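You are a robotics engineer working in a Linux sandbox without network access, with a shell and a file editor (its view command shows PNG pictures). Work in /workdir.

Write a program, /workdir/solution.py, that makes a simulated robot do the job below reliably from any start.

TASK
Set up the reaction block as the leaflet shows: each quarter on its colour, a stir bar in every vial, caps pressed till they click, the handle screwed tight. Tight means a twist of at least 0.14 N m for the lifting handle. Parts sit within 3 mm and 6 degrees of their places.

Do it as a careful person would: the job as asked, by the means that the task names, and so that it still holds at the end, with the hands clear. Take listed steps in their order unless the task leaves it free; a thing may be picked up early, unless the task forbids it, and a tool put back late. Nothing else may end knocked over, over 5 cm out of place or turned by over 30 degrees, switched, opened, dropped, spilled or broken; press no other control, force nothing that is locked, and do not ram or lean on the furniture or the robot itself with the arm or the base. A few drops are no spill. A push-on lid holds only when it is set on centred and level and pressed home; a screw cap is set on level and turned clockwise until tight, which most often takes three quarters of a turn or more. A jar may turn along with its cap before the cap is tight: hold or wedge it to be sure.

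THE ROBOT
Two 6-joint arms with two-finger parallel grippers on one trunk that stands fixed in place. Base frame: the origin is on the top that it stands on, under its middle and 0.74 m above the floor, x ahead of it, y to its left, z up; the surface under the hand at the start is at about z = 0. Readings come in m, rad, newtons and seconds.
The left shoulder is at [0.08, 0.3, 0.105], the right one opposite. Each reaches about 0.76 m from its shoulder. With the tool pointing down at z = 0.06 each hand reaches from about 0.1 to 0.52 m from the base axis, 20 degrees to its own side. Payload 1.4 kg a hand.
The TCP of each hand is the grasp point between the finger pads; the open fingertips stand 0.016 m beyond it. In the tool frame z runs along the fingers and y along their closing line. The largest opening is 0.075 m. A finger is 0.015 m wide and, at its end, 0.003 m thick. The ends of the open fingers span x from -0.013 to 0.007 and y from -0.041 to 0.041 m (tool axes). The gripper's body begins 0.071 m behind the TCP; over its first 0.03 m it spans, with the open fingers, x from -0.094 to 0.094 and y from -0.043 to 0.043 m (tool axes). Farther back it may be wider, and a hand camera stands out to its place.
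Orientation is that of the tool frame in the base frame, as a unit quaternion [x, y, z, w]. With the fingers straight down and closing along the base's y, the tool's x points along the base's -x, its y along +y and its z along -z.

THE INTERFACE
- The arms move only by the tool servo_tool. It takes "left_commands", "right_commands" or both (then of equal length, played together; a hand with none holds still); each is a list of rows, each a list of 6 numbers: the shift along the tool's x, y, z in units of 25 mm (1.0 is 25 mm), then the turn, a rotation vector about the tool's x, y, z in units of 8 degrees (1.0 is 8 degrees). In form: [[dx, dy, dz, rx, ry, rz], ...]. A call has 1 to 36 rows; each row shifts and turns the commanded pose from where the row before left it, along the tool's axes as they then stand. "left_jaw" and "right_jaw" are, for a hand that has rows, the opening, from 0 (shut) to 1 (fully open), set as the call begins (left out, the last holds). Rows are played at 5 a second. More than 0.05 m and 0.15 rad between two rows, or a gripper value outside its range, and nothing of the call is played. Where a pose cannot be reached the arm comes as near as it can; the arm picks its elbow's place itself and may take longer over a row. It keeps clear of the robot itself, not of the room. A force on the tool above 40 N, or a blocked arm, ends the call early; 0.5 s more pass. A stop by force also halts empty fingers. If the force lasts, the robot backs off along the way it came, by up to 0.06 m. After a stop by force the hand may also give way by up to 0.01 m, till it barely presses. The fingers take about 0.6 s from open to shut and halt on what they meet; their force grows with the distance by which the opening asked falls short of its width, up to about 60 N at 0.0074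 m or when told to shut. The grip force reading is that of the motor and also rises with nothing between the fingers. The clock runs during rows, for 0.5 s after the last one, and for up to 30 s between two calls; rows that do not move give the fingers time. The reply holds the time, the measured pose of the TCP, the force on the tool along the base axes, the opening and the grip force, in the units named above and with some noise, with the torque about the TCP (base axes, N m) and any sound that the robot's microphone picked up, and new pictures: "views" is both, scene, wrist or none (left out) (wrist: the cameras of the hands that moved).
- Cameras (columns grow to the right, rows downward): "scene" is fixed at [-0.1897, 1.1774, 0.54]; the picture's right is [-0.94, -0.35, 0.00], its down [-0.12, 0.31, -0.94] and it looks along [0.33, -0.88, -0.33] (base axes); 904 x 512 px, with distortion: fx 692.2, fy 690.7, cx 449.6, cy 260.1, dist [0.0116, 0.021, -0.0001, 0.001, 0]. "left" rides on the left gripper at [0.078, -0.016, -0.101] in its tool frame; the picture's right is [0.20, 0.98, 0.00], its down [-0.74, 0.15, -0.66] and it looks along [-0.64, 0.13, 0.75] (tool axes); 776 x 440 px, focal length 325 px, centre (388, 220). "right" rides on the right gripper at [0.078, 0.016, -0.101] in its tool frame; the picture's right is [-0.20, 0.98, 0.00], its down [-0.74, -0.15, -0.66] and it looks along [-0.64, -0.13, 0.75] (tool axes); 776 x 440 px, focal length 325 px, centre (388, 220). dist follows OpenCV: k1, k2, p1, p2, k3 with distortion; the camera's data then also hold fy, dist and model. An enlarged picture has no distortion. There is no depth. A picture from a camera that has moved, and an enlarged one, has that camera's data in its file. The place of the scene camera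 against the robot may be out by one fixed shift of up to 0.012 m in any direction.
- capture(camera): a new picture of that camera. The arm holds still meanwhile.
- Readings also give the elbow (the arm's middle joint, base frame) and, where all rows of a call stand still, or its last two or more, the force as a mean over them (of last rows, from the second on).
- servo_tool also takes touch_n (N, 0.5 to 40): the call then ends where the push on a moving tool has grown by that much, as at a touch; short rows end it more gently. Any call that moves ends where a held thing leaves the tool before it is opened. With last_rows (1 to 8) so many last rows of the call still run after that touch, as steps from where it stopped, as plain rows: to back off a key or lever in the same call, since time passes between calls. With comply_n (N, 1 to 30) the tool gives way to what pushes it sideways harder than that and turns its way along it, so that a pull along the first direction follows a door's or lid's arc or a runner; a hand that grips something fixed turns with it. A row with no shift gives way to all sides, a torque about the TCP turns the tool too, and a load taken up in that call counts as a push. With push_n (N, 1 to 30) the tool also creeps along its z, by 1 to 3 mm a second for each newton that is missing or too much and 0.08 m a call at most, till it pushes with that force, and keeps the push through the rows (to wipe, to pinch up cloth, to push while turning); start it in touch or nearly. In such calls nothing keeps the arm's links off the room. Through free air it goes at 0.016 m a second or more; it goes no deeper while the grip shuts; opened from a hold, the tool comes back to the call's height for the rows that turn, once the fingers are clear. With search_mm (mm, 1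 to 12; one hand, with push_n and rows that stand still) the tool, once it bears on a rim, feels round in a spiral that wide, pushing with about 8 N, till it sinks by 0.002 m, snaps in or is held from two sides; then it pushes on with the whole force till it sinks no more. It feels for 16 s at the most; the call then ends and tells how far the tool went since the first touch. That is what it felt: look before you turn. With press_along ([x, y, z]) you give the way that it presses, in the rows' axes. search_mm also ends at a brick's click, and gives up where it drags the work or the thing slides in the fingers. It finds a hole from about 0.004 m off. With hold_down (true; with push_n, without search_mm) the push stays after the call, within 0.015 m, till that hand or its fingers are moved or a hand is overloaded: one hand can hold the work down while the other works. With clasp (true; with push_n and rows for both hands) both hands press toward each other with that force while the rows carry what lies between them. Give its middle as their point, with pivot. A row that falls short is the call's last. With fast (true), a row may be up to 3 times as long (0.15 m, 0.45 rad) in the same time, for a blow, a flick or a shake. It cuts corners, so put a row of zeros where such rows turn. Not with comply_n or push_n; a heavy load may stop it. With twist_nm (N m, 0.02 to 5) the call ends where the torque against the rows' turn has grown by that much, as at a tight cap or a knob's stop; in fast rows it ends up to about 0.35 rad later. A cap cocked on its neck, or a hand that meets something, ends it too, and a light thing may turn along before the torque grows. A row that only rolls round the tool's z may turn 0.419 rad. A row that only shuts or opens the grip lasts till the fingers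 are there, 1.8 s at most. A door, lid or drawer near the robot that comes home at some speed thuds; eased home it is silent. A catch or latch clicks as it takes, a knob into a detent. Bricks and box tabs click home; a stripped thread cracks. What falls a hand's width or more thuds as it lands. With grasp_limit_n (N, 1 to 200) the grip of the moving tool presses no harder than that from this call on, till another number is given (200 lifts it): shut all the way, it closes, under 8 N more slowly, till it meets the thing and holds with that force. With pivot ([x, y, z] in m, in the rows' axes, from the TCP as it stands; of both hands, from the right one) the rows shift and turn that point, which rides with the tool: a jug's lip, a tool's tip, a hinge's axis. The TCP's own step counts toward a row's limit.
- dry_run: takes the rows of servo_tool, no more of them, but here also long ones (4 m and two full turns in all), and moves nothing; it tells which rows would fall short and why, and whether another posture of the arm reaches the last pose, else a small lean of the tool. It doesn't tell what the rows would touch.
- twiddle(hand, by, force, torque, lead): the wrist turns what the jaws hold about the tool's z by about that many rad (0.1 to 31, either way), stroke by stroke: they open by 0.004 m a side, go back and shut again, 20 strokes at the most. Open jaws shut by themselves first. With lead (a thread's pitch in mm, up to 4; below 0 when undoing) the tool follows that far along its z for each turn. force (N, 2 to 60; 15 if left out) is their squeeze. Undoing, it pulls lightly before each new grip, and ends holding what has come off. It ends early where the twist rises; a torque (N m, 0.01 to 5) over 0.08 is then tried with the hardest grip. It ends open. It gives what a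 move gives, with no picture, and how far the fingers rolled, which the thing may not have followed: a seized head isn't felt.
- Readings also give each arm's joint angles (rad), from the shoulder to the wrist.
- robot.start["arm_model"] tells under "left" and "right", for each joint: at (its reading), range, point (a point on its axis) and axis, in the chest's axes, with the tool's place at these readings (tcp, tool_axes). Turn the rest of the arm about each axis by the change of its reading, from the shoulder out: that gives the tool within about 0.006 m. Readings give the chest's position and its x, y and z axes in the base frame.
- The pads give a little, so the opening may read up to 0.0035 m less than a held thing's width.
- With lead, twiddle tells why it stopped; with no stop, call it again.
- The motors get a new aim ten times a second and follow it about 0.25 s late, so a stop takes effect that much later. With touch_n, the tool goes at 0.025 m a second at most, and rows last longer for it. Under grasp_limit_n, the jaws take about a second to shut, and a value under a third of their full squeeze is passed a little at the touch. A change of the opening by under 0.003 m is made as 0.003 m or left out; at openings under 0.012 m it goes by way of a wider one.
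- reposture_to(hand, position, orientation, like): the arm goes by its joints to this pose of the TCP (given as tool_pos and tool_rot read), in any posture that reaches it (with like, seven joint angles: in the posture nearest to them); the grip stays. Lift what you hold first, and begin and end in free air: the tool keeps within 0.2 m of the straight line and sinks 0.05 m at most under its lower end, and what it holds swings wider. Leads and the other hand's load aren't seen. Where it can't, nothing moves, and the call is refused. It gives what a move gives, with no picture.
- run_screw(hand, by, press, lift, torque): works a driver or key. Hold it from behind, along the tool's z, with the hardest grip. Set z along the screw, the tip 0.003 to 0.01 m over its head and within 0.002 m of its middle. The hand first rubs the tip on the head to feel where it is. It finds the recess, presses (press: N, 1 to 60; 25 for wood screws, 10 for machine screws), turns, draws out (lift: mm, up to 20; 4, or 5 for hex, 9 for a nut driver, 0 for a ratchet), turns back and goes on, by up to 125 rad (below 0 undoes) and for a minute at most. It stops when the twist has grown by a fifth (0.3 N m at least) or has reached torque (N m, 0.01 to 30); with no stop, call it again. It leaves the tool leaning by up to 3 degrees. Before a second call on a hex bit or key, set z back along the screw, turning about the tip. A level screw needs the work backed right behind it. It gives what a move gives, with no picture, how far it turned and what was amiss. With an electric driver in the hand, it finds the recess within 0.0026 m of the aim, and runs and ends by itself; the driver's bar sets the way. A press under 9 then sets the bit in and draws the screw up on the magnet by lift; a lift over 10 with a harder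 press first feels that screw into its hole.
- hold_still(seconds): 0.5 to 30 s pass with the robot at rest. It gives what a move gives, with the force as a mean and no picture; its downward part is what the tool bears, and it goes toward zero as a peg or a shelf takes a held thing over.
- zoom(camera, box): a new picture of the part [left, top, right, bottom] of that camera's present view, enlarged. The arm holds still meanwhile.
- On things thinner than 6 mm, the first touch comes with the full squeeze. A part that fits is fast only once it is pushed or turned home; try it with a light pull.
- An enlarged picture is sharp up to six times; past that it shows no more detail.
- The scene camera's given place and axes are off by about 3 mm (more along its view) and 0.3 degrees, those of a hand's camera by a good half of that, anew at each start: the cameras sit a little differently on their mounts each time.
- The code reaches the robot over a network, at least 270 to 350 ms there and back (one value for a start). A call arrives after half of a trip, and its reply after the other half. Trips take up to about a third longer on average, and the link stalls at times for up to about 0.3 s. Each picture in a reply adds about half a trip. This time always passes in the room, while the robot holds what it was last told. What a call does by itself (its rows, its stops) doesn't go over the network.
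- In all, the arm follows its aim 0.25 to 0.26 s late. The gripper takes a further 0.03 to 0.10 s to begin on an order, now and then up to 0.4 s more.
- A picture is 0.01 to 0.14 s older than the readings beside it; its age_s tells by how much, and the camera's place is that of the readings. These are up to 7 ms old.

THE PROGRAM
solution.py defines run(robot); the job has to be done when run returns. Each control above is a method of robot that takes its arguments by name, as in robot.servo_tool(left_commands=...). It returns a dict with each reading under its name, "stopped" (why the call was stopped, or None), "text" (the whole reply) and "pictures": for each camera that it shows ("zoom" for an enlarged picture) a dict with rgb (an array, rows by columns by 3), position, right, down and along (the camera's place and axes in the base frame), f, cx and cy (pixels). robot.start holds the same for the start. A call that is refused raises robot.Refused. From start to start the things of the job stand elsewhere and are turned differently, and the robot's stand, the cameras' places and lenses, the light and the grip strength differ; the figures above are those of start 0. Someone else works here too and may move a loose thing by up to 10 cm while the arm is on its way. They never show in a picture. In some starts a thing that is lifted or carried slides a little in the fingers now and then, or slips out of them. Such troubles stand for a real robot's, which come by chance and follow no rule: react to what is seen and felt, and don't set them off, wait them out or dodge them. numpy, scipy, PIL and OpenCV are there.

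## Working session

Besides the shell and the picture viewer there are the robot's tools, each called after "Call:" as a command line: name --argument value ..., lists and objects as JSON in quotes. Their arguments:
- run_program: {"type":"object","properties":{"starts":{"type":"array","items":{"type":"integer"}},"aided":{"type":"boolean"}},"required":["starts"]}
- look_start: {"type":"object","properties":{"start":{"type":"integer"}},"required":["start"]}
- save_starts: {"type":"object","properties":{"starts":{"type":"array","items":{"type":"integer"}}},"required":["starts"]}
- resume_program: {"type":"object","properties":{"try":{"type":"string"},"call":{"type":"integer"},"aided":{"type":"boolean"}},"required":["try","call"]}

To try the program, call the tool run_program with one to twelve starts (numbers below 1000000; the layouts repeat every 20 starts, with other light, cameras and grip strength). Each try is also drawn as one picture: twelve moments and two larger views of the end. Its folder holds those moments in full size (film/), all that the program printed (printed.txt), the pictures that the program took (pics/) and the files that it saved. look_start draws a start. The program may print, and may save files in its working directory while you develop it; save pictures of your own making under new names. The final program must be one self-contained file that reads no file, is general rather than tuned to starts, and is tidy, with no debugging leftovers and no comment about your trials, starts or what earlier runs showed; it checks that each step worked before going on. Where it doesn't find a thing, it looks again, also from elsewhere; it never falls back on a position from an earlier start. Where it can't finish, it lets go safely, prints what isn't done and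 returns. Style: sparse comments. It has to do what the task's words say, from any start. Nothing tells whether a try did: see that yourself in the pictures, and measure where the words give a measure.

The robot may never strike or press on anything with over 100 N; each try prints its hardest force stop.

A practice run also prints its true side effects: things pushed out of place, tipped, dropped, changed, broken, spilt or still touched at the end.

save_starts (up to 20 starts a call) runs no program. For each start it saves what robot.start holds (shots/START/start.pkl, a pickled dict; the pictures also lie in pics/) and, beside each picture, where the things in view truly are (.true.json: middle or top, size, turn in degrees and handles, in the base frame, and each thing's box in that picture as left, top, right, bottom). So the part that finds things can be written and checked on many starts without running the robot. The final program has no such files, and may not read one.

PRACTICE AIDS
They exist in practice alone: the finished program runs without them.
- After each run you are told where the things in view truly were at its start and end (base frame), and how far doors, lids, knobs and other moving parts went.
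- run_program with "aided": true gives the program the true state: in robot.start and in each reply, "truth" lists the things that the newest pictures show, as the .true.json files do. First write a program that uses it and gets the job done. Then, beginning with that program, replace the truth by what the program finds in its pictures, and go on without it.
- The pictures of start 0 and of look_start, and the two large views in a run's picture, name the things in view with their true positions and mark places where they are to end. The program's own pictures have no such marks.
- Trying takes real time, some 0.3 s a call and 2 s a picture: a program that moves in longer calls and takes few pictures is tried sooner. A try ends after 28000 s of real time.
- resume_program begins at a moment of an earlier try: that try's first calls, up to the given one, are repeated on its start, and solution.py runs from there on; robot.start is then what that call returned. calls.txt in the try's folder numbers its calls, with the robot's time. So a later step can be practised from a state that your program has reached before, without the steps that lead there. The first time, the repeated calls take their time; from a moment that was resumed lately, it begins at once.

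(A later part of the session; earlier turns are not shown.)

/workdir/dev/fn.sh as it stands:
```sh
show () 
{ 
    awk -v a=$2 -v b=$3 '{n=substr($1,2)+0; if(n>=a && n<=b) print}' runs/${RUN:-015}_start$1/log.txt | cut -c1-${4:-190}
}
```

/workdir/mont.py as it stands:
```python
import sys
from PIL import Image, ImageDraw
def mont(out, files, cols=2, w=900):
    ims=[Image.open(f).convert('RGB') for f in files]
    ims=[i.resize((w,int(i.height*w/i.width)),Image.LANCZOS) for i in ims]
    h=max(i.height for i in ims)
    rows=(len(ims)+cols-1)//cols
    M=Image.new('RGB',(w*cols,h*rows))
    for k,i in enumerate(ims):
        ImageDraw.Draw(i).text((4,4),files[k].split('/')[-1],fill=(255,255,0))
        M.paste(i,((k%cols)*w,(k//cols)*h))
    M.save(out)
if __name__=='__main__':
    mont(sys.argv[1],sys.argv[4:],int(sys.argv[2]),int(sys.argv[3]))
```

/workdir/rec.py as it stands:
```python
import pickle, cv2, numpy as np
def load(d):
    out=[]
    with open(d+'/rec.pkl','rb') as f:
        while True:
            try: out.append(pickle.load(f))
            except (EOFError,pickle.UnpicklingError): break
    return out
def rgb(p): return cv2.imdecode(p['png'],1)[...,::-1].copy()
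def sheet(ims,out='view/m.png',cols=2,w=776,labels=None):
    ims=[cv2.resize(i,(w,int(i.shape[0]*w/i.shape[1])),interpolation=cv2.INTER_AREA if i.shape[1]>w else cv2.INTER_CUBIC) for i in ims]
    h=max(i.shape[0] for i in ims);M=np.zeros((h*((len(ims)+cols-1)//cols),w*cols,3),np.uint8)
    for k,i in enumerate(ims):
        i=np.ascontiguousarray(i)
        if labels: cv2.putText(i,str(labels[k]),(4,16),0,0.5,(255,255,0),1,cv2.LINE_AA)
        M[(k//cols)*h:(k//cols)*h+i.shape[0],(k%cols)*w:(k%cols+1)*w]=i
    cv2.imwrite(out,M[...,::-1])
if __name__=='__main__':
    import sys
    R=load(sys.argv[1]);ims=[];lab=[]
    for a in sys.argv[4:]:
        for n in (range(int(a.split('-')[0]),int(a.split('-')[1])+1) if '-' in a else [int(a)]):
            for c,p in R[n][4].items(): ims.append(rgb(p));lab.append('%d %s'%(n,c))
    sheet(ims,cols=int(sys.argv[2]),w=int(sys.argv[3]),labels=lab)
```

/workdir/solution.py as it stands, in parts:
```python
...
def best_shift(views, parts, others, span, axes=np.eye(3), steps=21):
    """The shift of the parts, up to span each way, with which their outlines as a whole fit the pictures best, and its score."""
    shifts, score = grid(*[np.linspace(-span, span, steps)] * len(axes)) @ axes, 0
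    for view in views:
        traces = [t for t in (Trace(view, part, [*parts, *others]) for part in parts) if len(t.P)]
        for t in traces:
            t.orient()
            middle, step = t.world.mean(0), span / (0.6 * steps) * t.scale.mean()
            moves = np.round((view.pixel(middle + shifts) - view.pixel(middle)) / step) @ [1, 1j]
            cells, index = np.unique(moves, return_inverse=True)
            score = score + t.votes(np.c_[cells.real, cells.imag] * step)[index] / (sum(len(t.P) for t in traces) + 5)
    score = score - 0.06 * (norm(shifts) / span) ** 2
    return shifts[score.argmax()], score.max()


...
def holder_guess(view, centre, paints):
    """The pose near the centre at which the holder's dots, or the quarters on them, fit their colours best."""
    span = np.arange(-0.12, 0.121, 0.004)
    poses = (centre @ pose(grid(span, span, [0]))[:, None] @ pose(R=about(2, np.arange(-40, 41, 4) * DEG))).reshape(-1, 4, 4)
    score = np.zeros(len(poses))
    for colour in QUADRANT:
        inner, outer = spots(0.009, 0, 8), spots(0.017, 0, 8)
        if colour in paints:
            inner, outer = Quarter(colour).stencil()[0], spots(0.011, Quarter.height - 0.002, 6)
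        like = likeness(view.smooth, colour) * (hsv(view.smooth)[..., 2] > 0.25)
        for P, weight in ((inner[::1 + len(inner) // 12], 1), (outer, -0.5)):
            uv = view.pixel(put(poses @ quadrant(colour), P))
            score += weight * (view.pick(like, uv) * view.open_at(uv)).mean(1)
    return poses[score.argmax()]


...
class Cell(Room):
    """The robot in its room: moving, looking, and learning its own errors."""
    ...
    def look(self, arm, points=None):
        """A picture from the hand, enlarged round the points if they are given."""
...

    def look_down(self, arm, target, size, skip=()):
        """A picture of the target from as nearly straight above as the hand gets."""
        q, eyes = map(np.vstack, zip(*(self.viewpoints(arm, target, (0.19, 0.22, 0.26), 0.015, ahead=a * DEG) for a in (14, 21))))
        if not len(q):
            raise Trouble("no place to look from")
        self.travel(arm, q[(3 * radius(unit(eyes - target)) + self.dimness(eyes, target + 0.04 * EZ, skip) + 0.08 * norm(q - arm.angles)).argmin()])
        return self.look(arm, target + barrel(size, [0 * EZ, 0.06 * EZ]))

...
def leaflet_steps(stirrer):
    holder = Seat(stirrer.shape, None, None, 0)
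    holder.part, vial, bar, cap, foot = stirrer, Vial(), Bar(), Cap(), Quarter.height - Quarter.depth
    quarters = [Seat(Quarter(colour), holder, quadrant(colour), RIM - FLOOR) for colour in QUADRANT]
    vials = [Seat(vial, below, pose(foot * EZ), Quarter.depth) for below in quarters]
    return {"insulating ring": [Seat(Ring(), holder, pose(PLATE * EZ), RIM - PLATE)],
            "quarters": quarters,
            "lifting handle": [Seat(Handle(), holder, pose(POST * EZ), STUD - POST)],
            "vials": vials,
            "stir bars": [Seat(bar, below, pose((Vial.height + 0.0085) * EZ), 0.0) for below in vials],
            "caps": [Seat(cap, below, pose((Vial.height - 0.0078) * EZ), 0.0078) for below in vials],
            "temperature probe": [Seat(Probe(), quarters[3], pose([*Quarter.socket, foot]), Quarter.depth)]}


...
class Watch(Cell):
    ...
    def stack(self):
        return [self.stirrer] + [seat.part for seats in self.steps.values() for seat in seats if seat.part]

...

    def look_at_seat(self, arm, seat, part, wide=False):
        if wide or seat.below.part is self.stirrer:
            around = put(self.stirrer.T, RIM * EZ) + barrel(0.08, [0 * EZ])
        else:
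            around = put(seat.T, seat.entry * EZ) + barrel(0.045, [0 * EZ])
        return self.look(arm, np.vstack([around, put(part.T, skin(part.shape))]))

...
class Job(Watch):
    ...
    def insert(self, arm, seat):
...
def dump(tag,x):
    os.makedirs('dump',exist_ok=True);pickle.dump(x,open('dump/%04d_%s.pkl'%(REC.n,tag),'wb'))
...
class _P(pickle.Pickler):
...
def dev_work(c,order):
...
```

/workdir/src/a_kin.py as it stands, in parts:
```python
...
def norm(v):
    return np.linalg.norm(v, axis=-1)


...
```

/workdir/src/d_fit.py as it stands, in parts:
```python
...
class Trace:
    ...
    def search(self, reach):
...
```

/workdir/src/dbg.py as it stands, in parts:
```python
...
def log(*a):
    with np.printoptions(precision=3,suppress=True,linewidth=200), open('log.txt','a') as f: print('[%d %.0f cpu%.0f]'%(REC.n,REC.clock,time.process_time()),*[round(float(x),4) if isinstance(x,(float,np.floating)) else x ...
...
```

View /workdir/view/m.png

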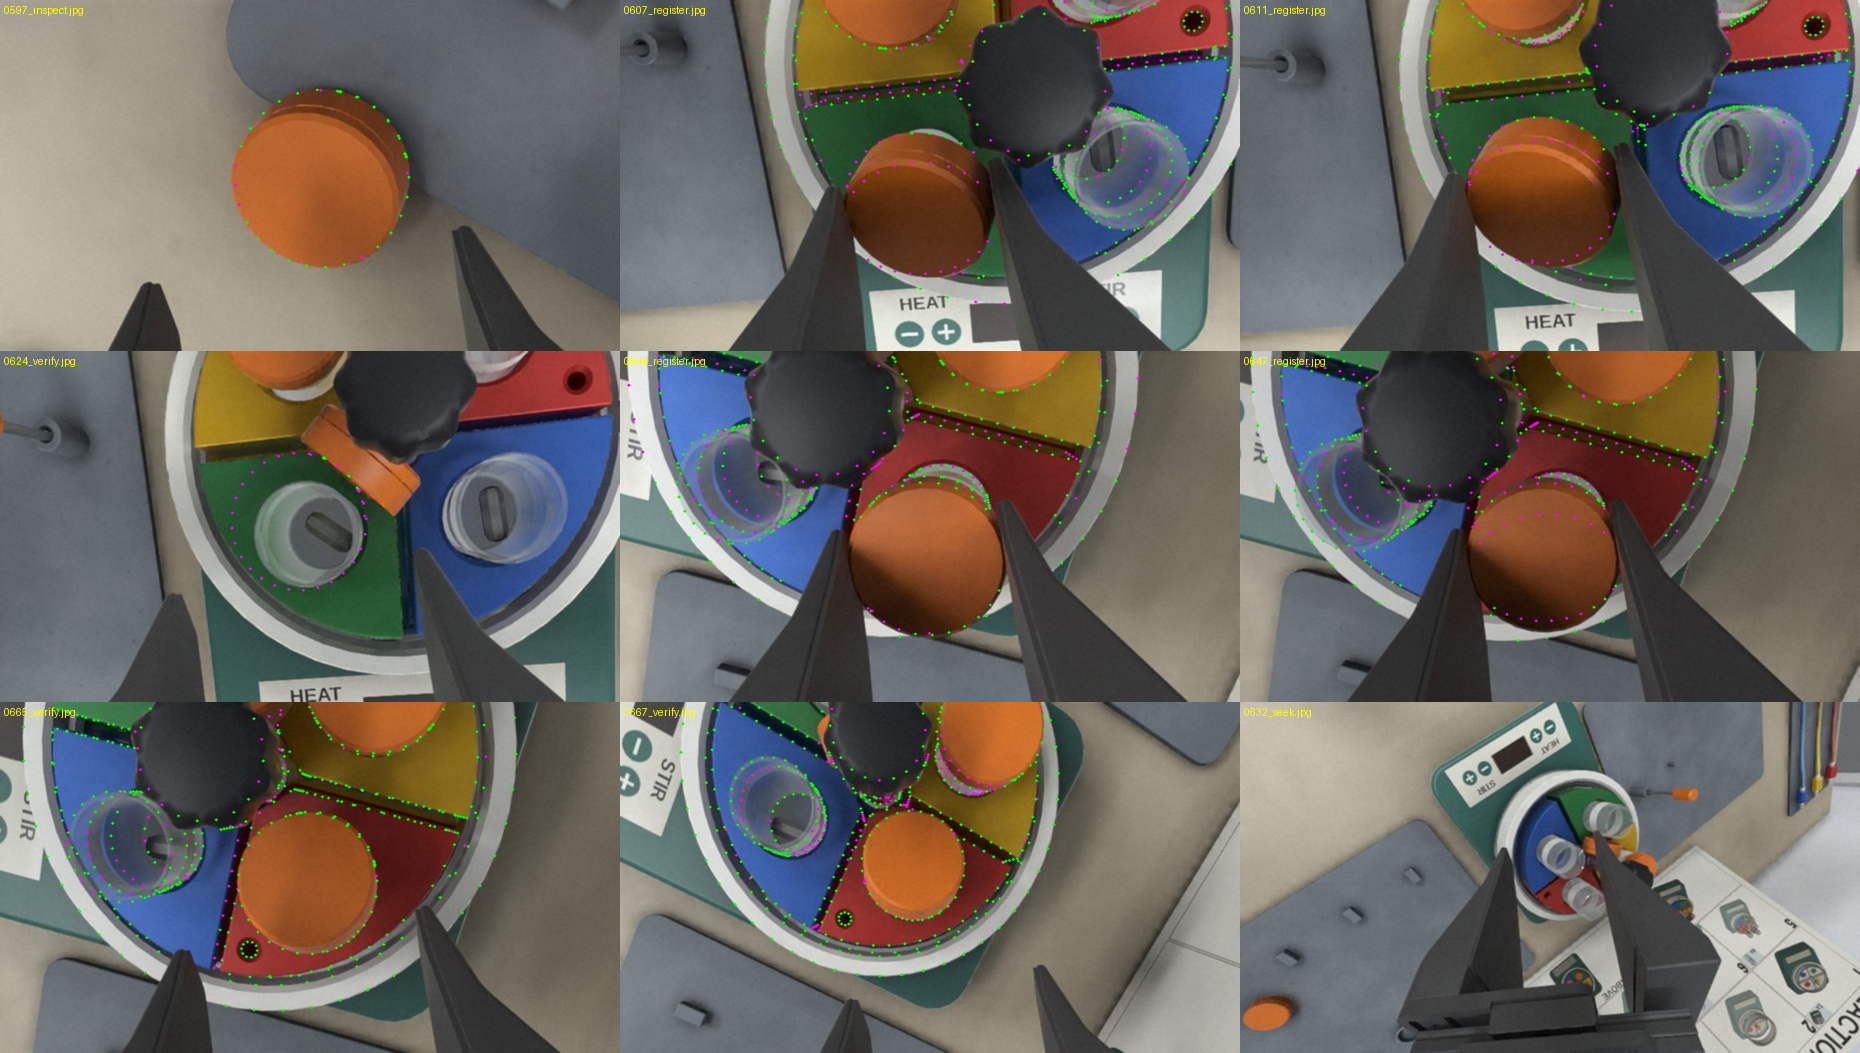

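```bash
cd /workdir; cat > dev/held.py <<'E'
import re,sys,numpy as np,collections
np.set_printoptions(precision=1,suppress=True,linewidth=200)
run=sys.argv[1];import glob
out=collections.defaultdict(list)
num=lambda s:np.array([float(x) for x in s.split()])
for d in sorted(glob.glob(f'/workdir/runs/{run}_start*')):
    kind=None
    for l in open(d+'/log.txt'):
        m=re.search(r'PLAN (\w+) \w+ \S+ (\w+)',l)
        if m: kind=m[1];arm=m[2];tot=np.zeros(3);rec=None
        m=re.search(r'^\[(\d+).* held (\S+) (\d+) \[(.*?)\] TR \[(.*?)\]',l)
        if m: tot=tot+num(m[4])[:3];rec=(d.split('start')[1],int(m[1]),arm,float(m[2]),tot.copy(),num(m[5]))
        if ('sink' in l or 'bar over' in l) and rec: out[kind].append(rec);rec=None
for k,v in out.items():
    tot=np.array([r[4] for r in v]);e=np.array([r[5] for r in v]);ok=np.linalg.norm(e,axis=1)<9
    print(k,len(v),'shift mean',tot.mean(0),'sd',tot.std(0),'| err n',ok.sum(),'mean',e[ok].mean(0),'sd',e[ok].std(0),'match',np.percentile([r[3] for r in v],[5,50])*100)
    if k in sys.argv[2:]:
        for r in v: print('   ',*r[:4],r[4],r[5] if np.linalg.norm(r[5])<9 else '')
E
python dev/held.py 015 Cap
```

```text
Ring 12 shift mean [ 1.3 -0.2 -0.1] sd [1.6 0.5 2.8] | err n 12 mean [ 1.  -0.3 -0.2] sd [0.5 0.8 0.3] match [89.  93.1]
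Quarter 49 shift mean [-0.  -0.4 -0.5] sd [1.6 0.8 1.2] | err n 49 mean [0.2 0.1 0.3] sd [1.  1.1 0.6] match [48.6 78. ]
Handle 15 shift mean [-0.4 -0.1 -1.4] sd [0.8 0.6 0.6] | err n 2 mean [-1.8  0.7  1.2] sd [0.5 0.4 0.9] match [46.6 55.4]
Vial 47 shift mean [ 0.9  0.  -1.6] sd [2.2 0.4 2.2] | err n 47 mean [-0.1 -0.2  0. ] sd [0.8 1.  0.7] match [57.3 74.9]
Bar 48 shift mean [0. 0. 0.] sd [0. 0. 0.] | err n 48 mean [-0.5  0.1  2.1] sd [0.9 1.5 1.6] match [0. 0.]
Cap 56 shift mean [-0.1 -0.  -0.4] sd [1.5 0.5 1.6] | err n 24 mean [-0.3  0.5  1. ] sd [0.8 1.5 1.5] match [56.  77.6]
    0 485 left 0.8576 [ 0.2 -0.3 -0.3] [-0.6 -0.  -0.3]
    0 512 right 0.5 [-0.7  0.1 -1.3] [-0.3 -0.1 -0.2]
    0 539 right 0.7328 [-0.7  0.1 -0.4] [-0.2  0.3  0.3]
    0 573 right 0.8341 [-1.3 -0.4  2.5] [ 0.7 -1.1  3.3]
    1 539 left 0.7986 [ 0.8 -0.2 -1. ] [-0.2 -0.5  1. ]
    1 562 right 0.8 [ 0.8  0.7 -2.4] [-0.8  1.1 -0.9]
    1 572 right 0.7015 [ 1.2  0.1 -3. ] [-1.8  3.4 -0.9]
    1 590 right 0.8421 [ 0.9  0.1 -2.5] [-0.3  3.1 -1.4]
    1 608 right 0.85 [ 0.6 -0.  -2.1] [-0.8  2.8 -1.2]
    1 658 left 0.7666 [-1.1 -0.   1.5] [-0.2  0.4  1.8]
    10 500 left 0.7109 [ 0.1 -0.1  0.9] [ 0.2 -0.9  2.6]
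    10 525 left 0.7678 [-1.3 -0.3 -1.9] 
    10 548 left 0.8387 [ 3.2 -0.4  0.2] 
    10 577 right 0.6539 [ 0.1  0.5 -1.1] 
    10 591 right 0.7793 [-0.1  0.5 -0.9] 
    11 556 left 0.697 [ 0.9  0.  -0.9] [ 0.8 -1.2  1.5]
    11 586 right 0.8929 [-0.8 -0.4  1.3] 
    11 632 left 0.8137 [-0.7 -0.2 -1.3] 
    11 661 right 0.7496 [-0.1  0.1 -0.9] 
    2 484 left 0.7717 [-1.5  0.1 -0.6] [ 0.  -0.4  0.7]
    2 509 left 0.8164 [-0.1  0.  -2.1] 
    2 542 left 0.8398 [-0.5 -0.1 -1.1] 
    2 570 right 0.7464 [-0.   0.1 -0.5] 
    3 579 left 0.834 [ 1.   0.3 -1.4] [-0.3  0.4  1.1]
    3 611 right 0.6278 [-5.5 -0.8  6.7] 
    3 647 right 0.638 [-2.6  0.1  2.6] 
    3 682 right 0.8661 [-0.2  0.4 -0.7] 
    4 501 left 0.7059 [-0.4  0.2  0.9] [ 0.5 -1.   2.9]
    4 528 right 0.8182 [-2.2  0.3  1. ] 
    4 546 right 0.8891 [-2.9  0.4  2.3] 
    4 580 right 0.7998 [0.1 0.1 1.4] 
    4 607 right 0.8458 [-0.2  0.3 -0.3] 
    5 569 right 0.5946 [-0.8  0.3 -1.3] 
    5 598 left 0.7026 [-0.2  0.3 -1.2] 
    5 631 right 0.7874 [-1.9  0.3 -1. ] 
    5 657 right 0.5724 [ 3.2 -2.1 -2.8] [-0.3  4.1  2.4]
    5 676 right 0.5479 [ 2.9 -2.  -2.1] [-2.7  1.7  2.6]
    5 695 right 0.5635 [ 1.7 -1.5 -1.1] [0.7 2.4 1.6]
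    5 727 right 0.7769 [-1.5  0.5 -1.9] [-0.4  0.  -0.3]
    6 534 left 0.7384 [-0.2 -0.2 -1.8] [-0.6 -0.4  1.6]
    6 560 left 0.7945 [ 2.1 -0.1 -0.9] [-1.8  0.   0.8]
    6 593 right 0.7562 [-1.1 -0.1  0.7] 
    6 623 right 0.8655 [ 0.2  0.2 -0.4] 
    7 464 left 0.0 [0. 0. 0.] [-0.3 -0.2  2.7]
    7 516 left 0.6562 [-0.9  0.6  1.2] 
    7 539 right 0.8322 [ 1.4  0.5 -1.1] 
    7 584 right 0.7174 [ 0.   0.4 -0.7] 
    8 477 left 0.6774 [-0.7 -0.6  1.5] [ 0.  -0.9  3.5]
    8 520 right 0.7189 [1.3 0.6 0.2] 
    8 578 left 0.7747 [ 0.7 -0.6 -0.7] 
    8 607 right 0.8789 [ 3.2  0.4 -0.7] 
    9 519 left 0.8364 [ 0.8  0.1 -0.2] [ 0.4 -0.8 -0.4]
    9 544 right 0.8966 [-1.9 -0.1  0.6] 
    9 589 left 0.8197 [-0.3  0.2 -0.4] 
    9 602 left 0.8665 [-0.3  0.2 -0.5] 
    9 632 right 0.6808 [-0.   0.1 -0.1] 
Probe 13 shift mean [ 0.2  0.  -1.2] sd [1.4 0.5 1.4] | err n 13 mean [-1.   0.1 -0.2] sd [1.1 1.1 0.9] match [71.9 79.7]
```

```bash
cd /workdir; cp -r src old/src_015; cp solution.py old/solution_015.py; cat dev/rv.py dev/state.py; ls runs/015_start3; df -h /workdir | tail -1; free -g | head -2; grep -h -B1 "HEARD.*snap" runs/015_start*/log.txt | grep -c press; for s in 0 1 2 3 4 5 6 7 8 9 10 11; do grep -A1 "HEARD.*snap" runs/015_start$s/log.txt | grep -o "press [0-9]* \[[^]]*\]" | awk '{printf "%s(%s) ", $2, $NF}'; echo; done
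```

```text
from state import *
import rec,glob,functools
solution.log=solution.shot=solution.dump=lambda *a:None
@functools.lru_cache(3)
def R(d): return rec.load(d)
def at(d,n,later=False):
    """job state from the checkpoint before (or after) call n, with the view of call n"""
    fs=sorted(glob.glob(d+'/state/*.pkl'));ks=[int(f[-8:-4]) for f in fs]
    k=min(k for k in ks if k>=n) if later else max(k for k in ks if k<n)
    c=state(fs[ks.index(k)])
    for r in R(d)[max(0,n-25):n+1]:
        if 'left_tool_pos' in r[3]:
            for a in c.arms: a.read(r[3])
    r=R(d)[n];arm=c.arms[r[2]['camera']=='right'];p=dict(next(iter(r[4].values())));p['rgb']=rec.rgb(p)
    return c,arm,View(p,arm),r[3].get('truth')
def draw(v,items,scale=1,im=None):
    im=cv2.resize(v.smooth,None,fx=scale,fy=scale,interpolation=cv2.INTER_CUBIC) if im is None else im
    for P,col in items:
        for uv in (v.pixel(P)+.5)*scale-.5: cv2.circle(im,tuple(np.round(np.clip(uv,-999,9999)*16).astype(int)),16,col,-1,cv2.LINE_AA,4)
    return im
import sys; sys.path.insert(0,'/workdir'); sys.path.insert(0,'/workdir/dev')
import pickle, solution
from solution import *
def state(f): return solution._U(open(f,'rb')).load()
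def light(d):
    import os, rec
    f=d+'/light.pkl'
    if not os.path.exists(f): pickle.dump([r[:4] for r in rec.load(d)],open(f,'wb'))
    return pickle.load(open(f,'rb'))
calls.txt
film
film.png
log.txt
pics
printed.txt
rec.pkl
shot
solution.py
state
/dev/vda        252G  7.2G   74G   9% /
               total        used        free      shared  buff/cache   available
Mem:               3           0           3           0           0           3
45
20(-2.055]) 20(-2.268]) 16(-3.323]) 16(-3.674]) 
20(-4.248]) 20(-5.934]) 16(-3.639]) 
16(-4.604]) 20(]) 20(-2.971]) 20(-5.174]) 
13(-2.597]) 20(-3.135]) 
13(-6.863]) 16(-6.521]) 16(-7.183]) 20(]) 
16(-2.162]) 16(-4.415]) 16(-5.516]) 16(-1.414]) 
16(-4.508]) 20(-5.118]) 16(-7.115]) 20(-2.487]) 
20(-3.279]) 16(-7.334]) 16(-4.786]) 16(-5.794]) 
13(-5.046]) 16(-4.026]) 20(-3.437]) 20(-7.843]) 
13(-1.723]) 16(-9.037]) 16(-1.559]) 20(-6.114]) 
16(-4.798]) 20(-0.573]) 20(-6.138]) 20(-8.373]) 
13(-3.767]) 16(-10.153]) 20(-2.616]) 20(-7.761]) 
```

```bash
cd /workdir; ls -la runs/015_start3/state | head -4; du -sh runs/015_start3/rec.pkl; cat rec.py | head -30; cat > dev/replay.py <<'E'
"""replay.py RUN starts... : replays the run with its own solution.py; saves the job state at each picture into look/"""
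import sys,os,importlib.util,pickle
sys.path.insert(0,'/workdir');import rec
run=sys.argv[1]
for s in sys.argv[2:]:
    d=f'/workdir/runs/{run}_start{s}'
    spec=importlib.util.spec_from_file_location('solution',d+'/solution.py');S=importlib.util.module_from_spec(spec);sys.modules['solution']=S;spec.loader.exec_module(S)
    f=open(d+'/rec.pkl','rb');os.makedirs(d+'/look',exist_ok=True)
    def nxt():
        n,name,k,r,pics=pickle.load(f);r=dict(r);r['pictures']={c:dict(p,rgb=rec.rgb(p)) for c,p in pics.items()};return n,name,k,r
    class Fake(S.Recorder):
        def __init__(s):
            s.n=0;s.clock=0;s.start=nxt()[3];s.Refused=KeyError;S.REC=s
        def __getattr__(s,name):
            def g(**k):
                s.n,nm,kk,r=nxt()
                assert nm==name,(s.n,nm,name)
                if r.get('truth') and r['pictures']: s.true=r['truth']
                return r
            return g
    S.log=S.shot=S.checkpoint=lambda *a:None
    robot=Fake();c=S.Job(robot);look=S.Cell.look
    def spy(self,arm,points=None):
        v=look(self,arm,points)
        if hasattr(self,'level'):
            fr=[x.function for x in __import__('inspect').stack()[1:3]];tag=fr[1] if fr[0] in('look_at_seat','look_down') else fr[0]
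            keep=self.views,self.level;self.views,self.level=[],None
            caller=sys._getframe(2 if fr[0] in('look_at_seat','look_down') else 1).f_locals
            extra={k:caller[k] for k in('seat','part','reach') if k in caller}
            with open(d+'/look/%04d_%s.pkl'%(robot.n,tag),'wb') as o: S._P(o).dump((self,extra))
            self.views,self.level=keep
        return v
    S.Cell.look=spy
    try: S.dev_work(c,{'insulating ring':1,'quarters':4,'lifting handle':1,'vials':4,'stir bars':4,'caps':4,'temperature probe':1});print(s,'ok',robot.n,flush=True)
    except Exception as e: print(s,'diverged',robot.n,repr(e)[:100],flush=True)
E
cd dev; (OMP_NUM_THREADS=1 nohup python replay.py 015 3 1 0 2 4 6 > /tmp/r0.txt 2>&1 &); (OMP_NUM_THREADS=1 nohup python replay.py 015 5 7 8 9 10 11 > /tmp/r1.txt 2>&1 &); sleep 200; cat /tmp/r0.txt /tmp/r1.txt
```

```text
total 11280
drwxr-xr-x 2 agent agent   4096 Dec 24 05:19 .
drwxr-xr-x 6 agent agent   4096 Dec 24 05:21 ..
-rw-r--r-- 1 agent agent 603407 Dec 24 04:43 0054.pkl
89M	runs/015_start3/rec.pkl
import pickle, cv2, numpy as np
def load(d):
    out=[]
    with open(d+'/rec.pkl','rb') as f:
        while True:
            try: out.append(pickle.load(f))
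            except (EOFError,pickle.UnpicklingError): break
    return out
def rgb(p): return cv2.imdecode(p['png'],1)[...,::-1].copy()
def sheet(ims,out='view/m.png',cols=2,w=776,labels=None):
    ims=[cv2.resize(i,(w,int(i.shape[0]*w/i.shape[1])),interpolation=cv2.INTER_AREA if i.shape[1]>w else cv2.INTER_CUBIC) for i in ims]
    h=max(i.shape[0] for i in ims);M=np.zeros((h*((len(ims)+cols-1)//cols),w*cols,3),np.uint8)
    for k,i in enumerate(ims):
        i=np.ascontiguousarray(i)
        if labels: cv2.putText(i,str(labels[k]),(4,16),0,0.5,(255,255,0),1,cv2.LINE_AA)
        M[(k//cols)*h:(k//cols)*h+i.shape[0],(k%cols)*w:(k%cols+1)*w]=i
    cv2.imwrite(out,M[...,::-1])
if __name__=='__main__':
    import sys
    R=load(sys.argv[1]);ims=[];lab=[]
    for a in sys.argv[4:]:
        for n in (range(int(a.split('-')[0]),int(a.split('-')[1])+1) if '-' in a else [int(a)]):
            for c,p in R[n][4].items(): ims.append(rgb(p));lab.append('%d %s'%(n,c))
    sheet(ims,cols=int(sys.argv[2]),w=int(sys.argv[3]),labels=lab)
3 ok 721
5 ok 767
```

```bash
cd /workdir; S=runs/015_start1/shot; python mont.py view/m.png 3 620 $S/0174_inspect.jpg $S/0184_seek.jpg $S/0186_seek.jpg $S/0188_inspect.jpg $S/0190_inspect.jpg $S/0196_inspect.jpg; . dev/fn.sh; show 1 150 167 200
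```

```text
[150 322 cpu39] align 0.8471 221 cam [ 0.445  0.374  0.034 -1.307 -0.412 -0.059]
[150 322 cpu39] held 0.8209 57 [ 0.141  0.066 -0.161 -1.114  0.734  1.133] TR [-1.1  1.5  0.6] tilt 1/1
[150 322 cpu39] line up 2 [0.923 0.717 0.086] [-0.142  0.225 -0.183]
[153 326 cpu39] sink 0.002 [-1.189  0.628  0.192] [ 0.   -0.5  -0.5   0.    0.09  0.06]
[153 326 cpu39] lowered 0.0002
[157 331 cpu39] align 0.8954 219 cam [ 0.232 -0.449  0.666 -1.662 -3.17  -0.781]
[157 331 cpu39] verify [ 0.117  0.243 -0.156] [ 0.668 -0.32 ] [np.float64(1.02)] 66 ([0.379, 0.152, 0.089], 0)
[157 331 cpu41] PLAN Quarter blue 4.0875 left [257.782 366.204  21.651] tilt 15.0 relay [304. 436.   6.]
[159 337 cpu42] inspect Quarter 0.8217 102 [ 0.61  -0.295  1.466 -8.708  8.146 -1.882] TR [-11.4   1.6  -0.1] tilt 0/1
[161 341 cpu42] at grasp [0.264 0.069 0.482] [0.264 0.069 0.482] [-0.2  -1.1   1.6  -0.04  0.04  0.06]
[162 342 cpu42] gap 0.013 0.0145
[165 347 cpu42] in hand 0.8815 67 TR [-13.1   3.1   1.5] tilt 1/1
```

View /workdir/view/m.png

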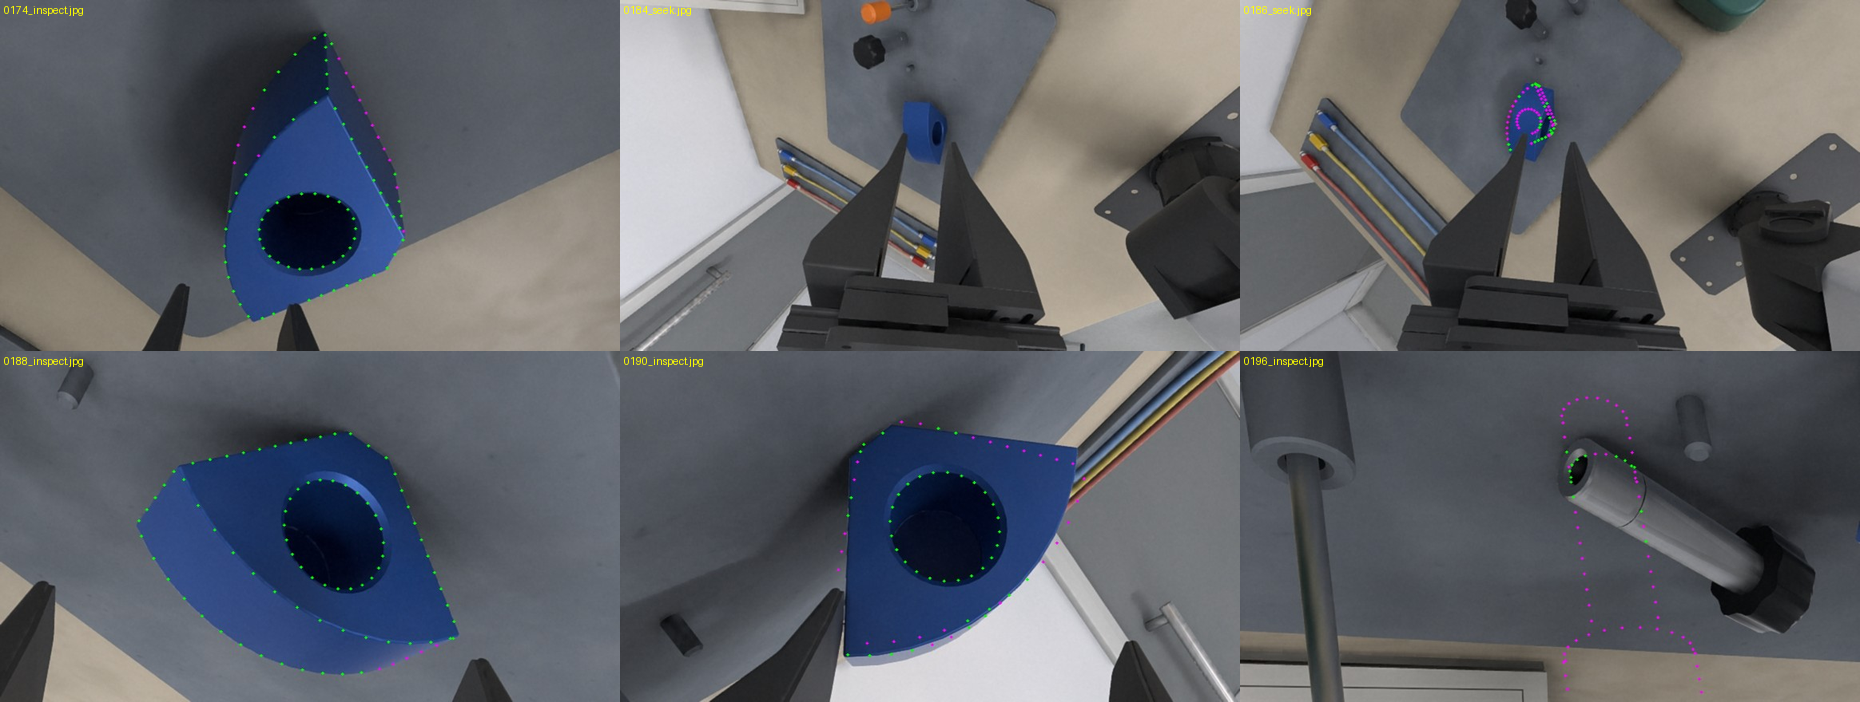

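```bash
cd /workdir; for s in 2 3 5 7 8 9 10 11; do grep -v STOPPED runs/015_start$s/log.txt | grep -B5 "the grip failed" | awk -v s=$s '/PLAN/{p=$0} /inspect/{i=$0} /at grasp/{g=$0} / gap /{g=g" GAP "$5" "$6} /grip failed/{print s,p; print "     ",i; print "     ",g}' | sed 's/ cpu[0-9]*//; s/  */ /g' | cut -c1-150; done; cat /tmp/r0.txt /tmp/r1.txt
```

```text
2 [400 928] PLAN Bar label 1.8229 right [ 282.093 -237.354 17.856] tilt 45.0 [350.199 103.737 147.334]
 [405 939] inspect Bar 0.8056 33 [ 0.511 -0.018 -0.113 12.337 0.44 -72.945] TR [ 2.3 -7.6 -0.1] tilt 0/0
 [410 945] at grasp [-29.669 -1.879 26.052] [-29.669 -1.879 26.052] [ 0.5 -0.9 1.9 0. 0.08 0.04]
3 [309 730] PLAN Vial label 3.6212 right [ 425.514 -367.782 14.865] tilt 52.5 [261.954 44.462 78.729]
 [314 754] inspect Vial 0.6429 124 [-0.113 -0.309 -0.685 5.289 0.198 1.979] TR [ 0.9 -3.9 -0. ] tilt 90/90
 [316 758] at grasp [-0.071 -6.679 7.767] [-0.071 -6.679 7.767] [ 2.2 -6.8 7.4 -0.68 0.29 0.12]
3 [318 761] PLAN Vial label 3.8794 right [ 428.076 -371.096 13.035] tilt 60.0 [261.954 44.462 78.729]
 [320 772] inspect Vial 0.5921 132 [-0.488 1.254 1.639 57.87 2.082 1.098] TR [ 1.4 -5.2 0.1] tilt 90/93
 [322 775] at grasp [-0.364 -3.133 6.533] [-0.364 -3.133 6.533] [ 4.5 -5.1 3.2 -0.17 0.09 0.11]
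3 [324 778] PLAN Vial label 4.7969 right [ 427.619 -369.791 12.889] tilt 60.0 [261.954 44.462 78.729]
 [326 789] inspect Vial 0.625 132 [ 0.021 -1.194 -0.01 -8.661 -0.551 11.163] TR [ 1. -4. -0.1] tilt 90/93
 [329 794] at grasp [-0.608 -4.088 8.658] [-0.608 -4.088 8.658] [-0.6 -3.7 7.3 -0.33 0.23 0.02]
5 [541 1137] PLAN Cap orange 2.8905 left [ 257.946 -195.113 7.935] tilt 22.5 [383.17 52.563 127.895]
 [546 1153] inspect Cap 0.8031 32 [ -0.055 1.264 0.437 158.834 -30.798 0.525] TR [ 98.1 102.9 0.9] tilt 0/8
 [551 1164] at grasp [-5.612 6.264 1.351] [-5.612 6.264 1.351] [-2.1 6. 0.2 0.04 0.04 -0.03]
7 [553 1220] PLAN Cap orange 1.4121 right [ 265.796 -322.183 -0.164] tilt 30.0 [311.223 85.669 128.065]
 [557 1228] inspect Cap 0.9291 42 [-0.199 0.327 -0.122 1.826 1.166 0.019] TR [ 98.9 462. 133.7] tilt 0/1
 [561 1235] at grasp [1.58 0.287 4.08 ] [2.03 0.444 4.229] [-2. -1.2 9. 0.26 0.12 0.04]
7 [563 1238] PLAN Cap orange 1.4674 right [ 263.091 -321.972 3.25 ] tilt 30.0 [311.223 85.669 128.065]
 [565 1244] inspect Cap 0.9333 42 [ 0.274 0.558 -0.07 3.626 -6.34 -0.01 ] TR [ 98.7 461.4 133.8] tilt 0/0
 [570 1250] at grasp [-19.241 -8.545 33.433] [-19.241 -8.545 33.433] [ 0.6 0.4 1.3 -0.03 0.07 0. ]
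8 [349 820] PLAN Bar label 1.493 left [ 271.644 -185.162 20.23 ] tilt 30.0 [370.952 129.31 147.294]
 [354 838] inspect Bar 0.6111 33 [ -0.096 -1.036 -4.187 -11.256 2.037 -30.609] TR [ 7. 10.9 4. ] tilt 0/2
 [358 845] at grasp [ 0.078 -3.702 8.426] [ 0.078 -3.702 8.426] [-1.3 0.3 1.4 -0.02 0.06 0.03]
9 [116 249] PLAN Quarter green 1.5161 left [248.009 251.969 21.723] tilt 15.0 [329.657 139.799 69.893]
 [118 253] inspect Quarter 0.6664 90 [ 3.237 -0.716 -0.094 13.323 -19.783 26.263] TR [-13. 4.8 1.3] tilt 0/1
 [123 259] at grasp [-0.358 -1.334 28.878] [-0.358 -1.334 28.878] [ 0.2 0.5 1.8 0.01 0.03 -0.02]
9 [495 1056] PLAN Cap orange 2.691 left [337.673 -6.36 8.648] tilt 15.0 [381.912 138.603 128.175]
 [500 1072] inspect Cap 0.8462 36 [ 0.301 -1.408 0.605 -140.438 43.955 5.579] TR [-2.1 9.7 6.1] tilt 0/16
 [502 1076] at grasp [ 4.86 1.623 19.304] [ 4.86 1.623 19.304] [-4.2 -2.1 10.1 0.91 -0.7 0.28]
10 [309 730] PLAN Vial label 3.8033 right [ 200.06 -212.977 16.109] tilt 52.5 [374.293 141.337 75.218]
 [314 752] inspect Vial 0.715 118 [ 0.35 0.415 0.238 -3.153 -6.373 1.711] TR [ 0. 3.8 -0.3] tilt 90/90
 [318 758] at grasp [-4.585 -0.657 9.718] [-4.585 -0.657 9.718] [-1.1 0.1 2.1 -0.05 0. -0.06]
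11 [366 842] PLAN Vial label 3.6933 right [ 446.463 -384.965 15.139] tilt 60.0 [360.192 57.474 76.311]
 [370 858] inspect Vial 0.6294 132 [ -0.038 -6.116 -4.145 -30.328 -1.063 5.256] TR [22.9 10.2 -0.4] tilt 90/93
 [372 862] at grasp [-0.589 -7.317 11.604] [-0.589 -7.317 11.604] [ 0.7 -6.8 6.7 -0.49 0.34 0.01]
11 [432 982] PLAN Bar label 1.1564 left [270.753 -89.574 17.524] tilt 30.0 [362.58 110.686 146.551]
 [436 992] inspect Bar 0.6801 32 [-11.449 0.016 11.92 5.654 -0.195 -1.789] TR [ 24.1 5.1 -10.4] tilt 0/1
 [440 998] at grasp [-1.042 -2.018 0.98 ] [-0.146 -0.008 -1.902] [ 1.5 -8.6 1. 0.06 -0.03 -0.01] GAP 0.0 0.018
11 [465 1049] PLAN Bar label 2.2363 right [ 267.96 -229.405 17.043] tilt 45.0 [413.405 56.629 146.107]
 [470 1060] inspect Bar 0.8314 33 [ 1.338 0.172 -0.43 1.049 0.018 -5.243] TR [15.8 4.7 -0. ] tilt 0/0
 [475 1066] at grasp [-27.87 1.357 24.435] [-27.87 1.357 24.435] [-1.3 0.6 1.5 -0.06 0.05 -0.03]
3 ok 721
1 ok 695
5 ok 767
7 ok 624
```

```bash
cd /workdir; python rec.py runs/015_start3 2 930 597 611 636 647; cat /tmp/r0.txt /tmp/r1.txt
```

```text
3 ok 721
1 ok 695
5 ok 767
7 ok 624
8 ok 647
```

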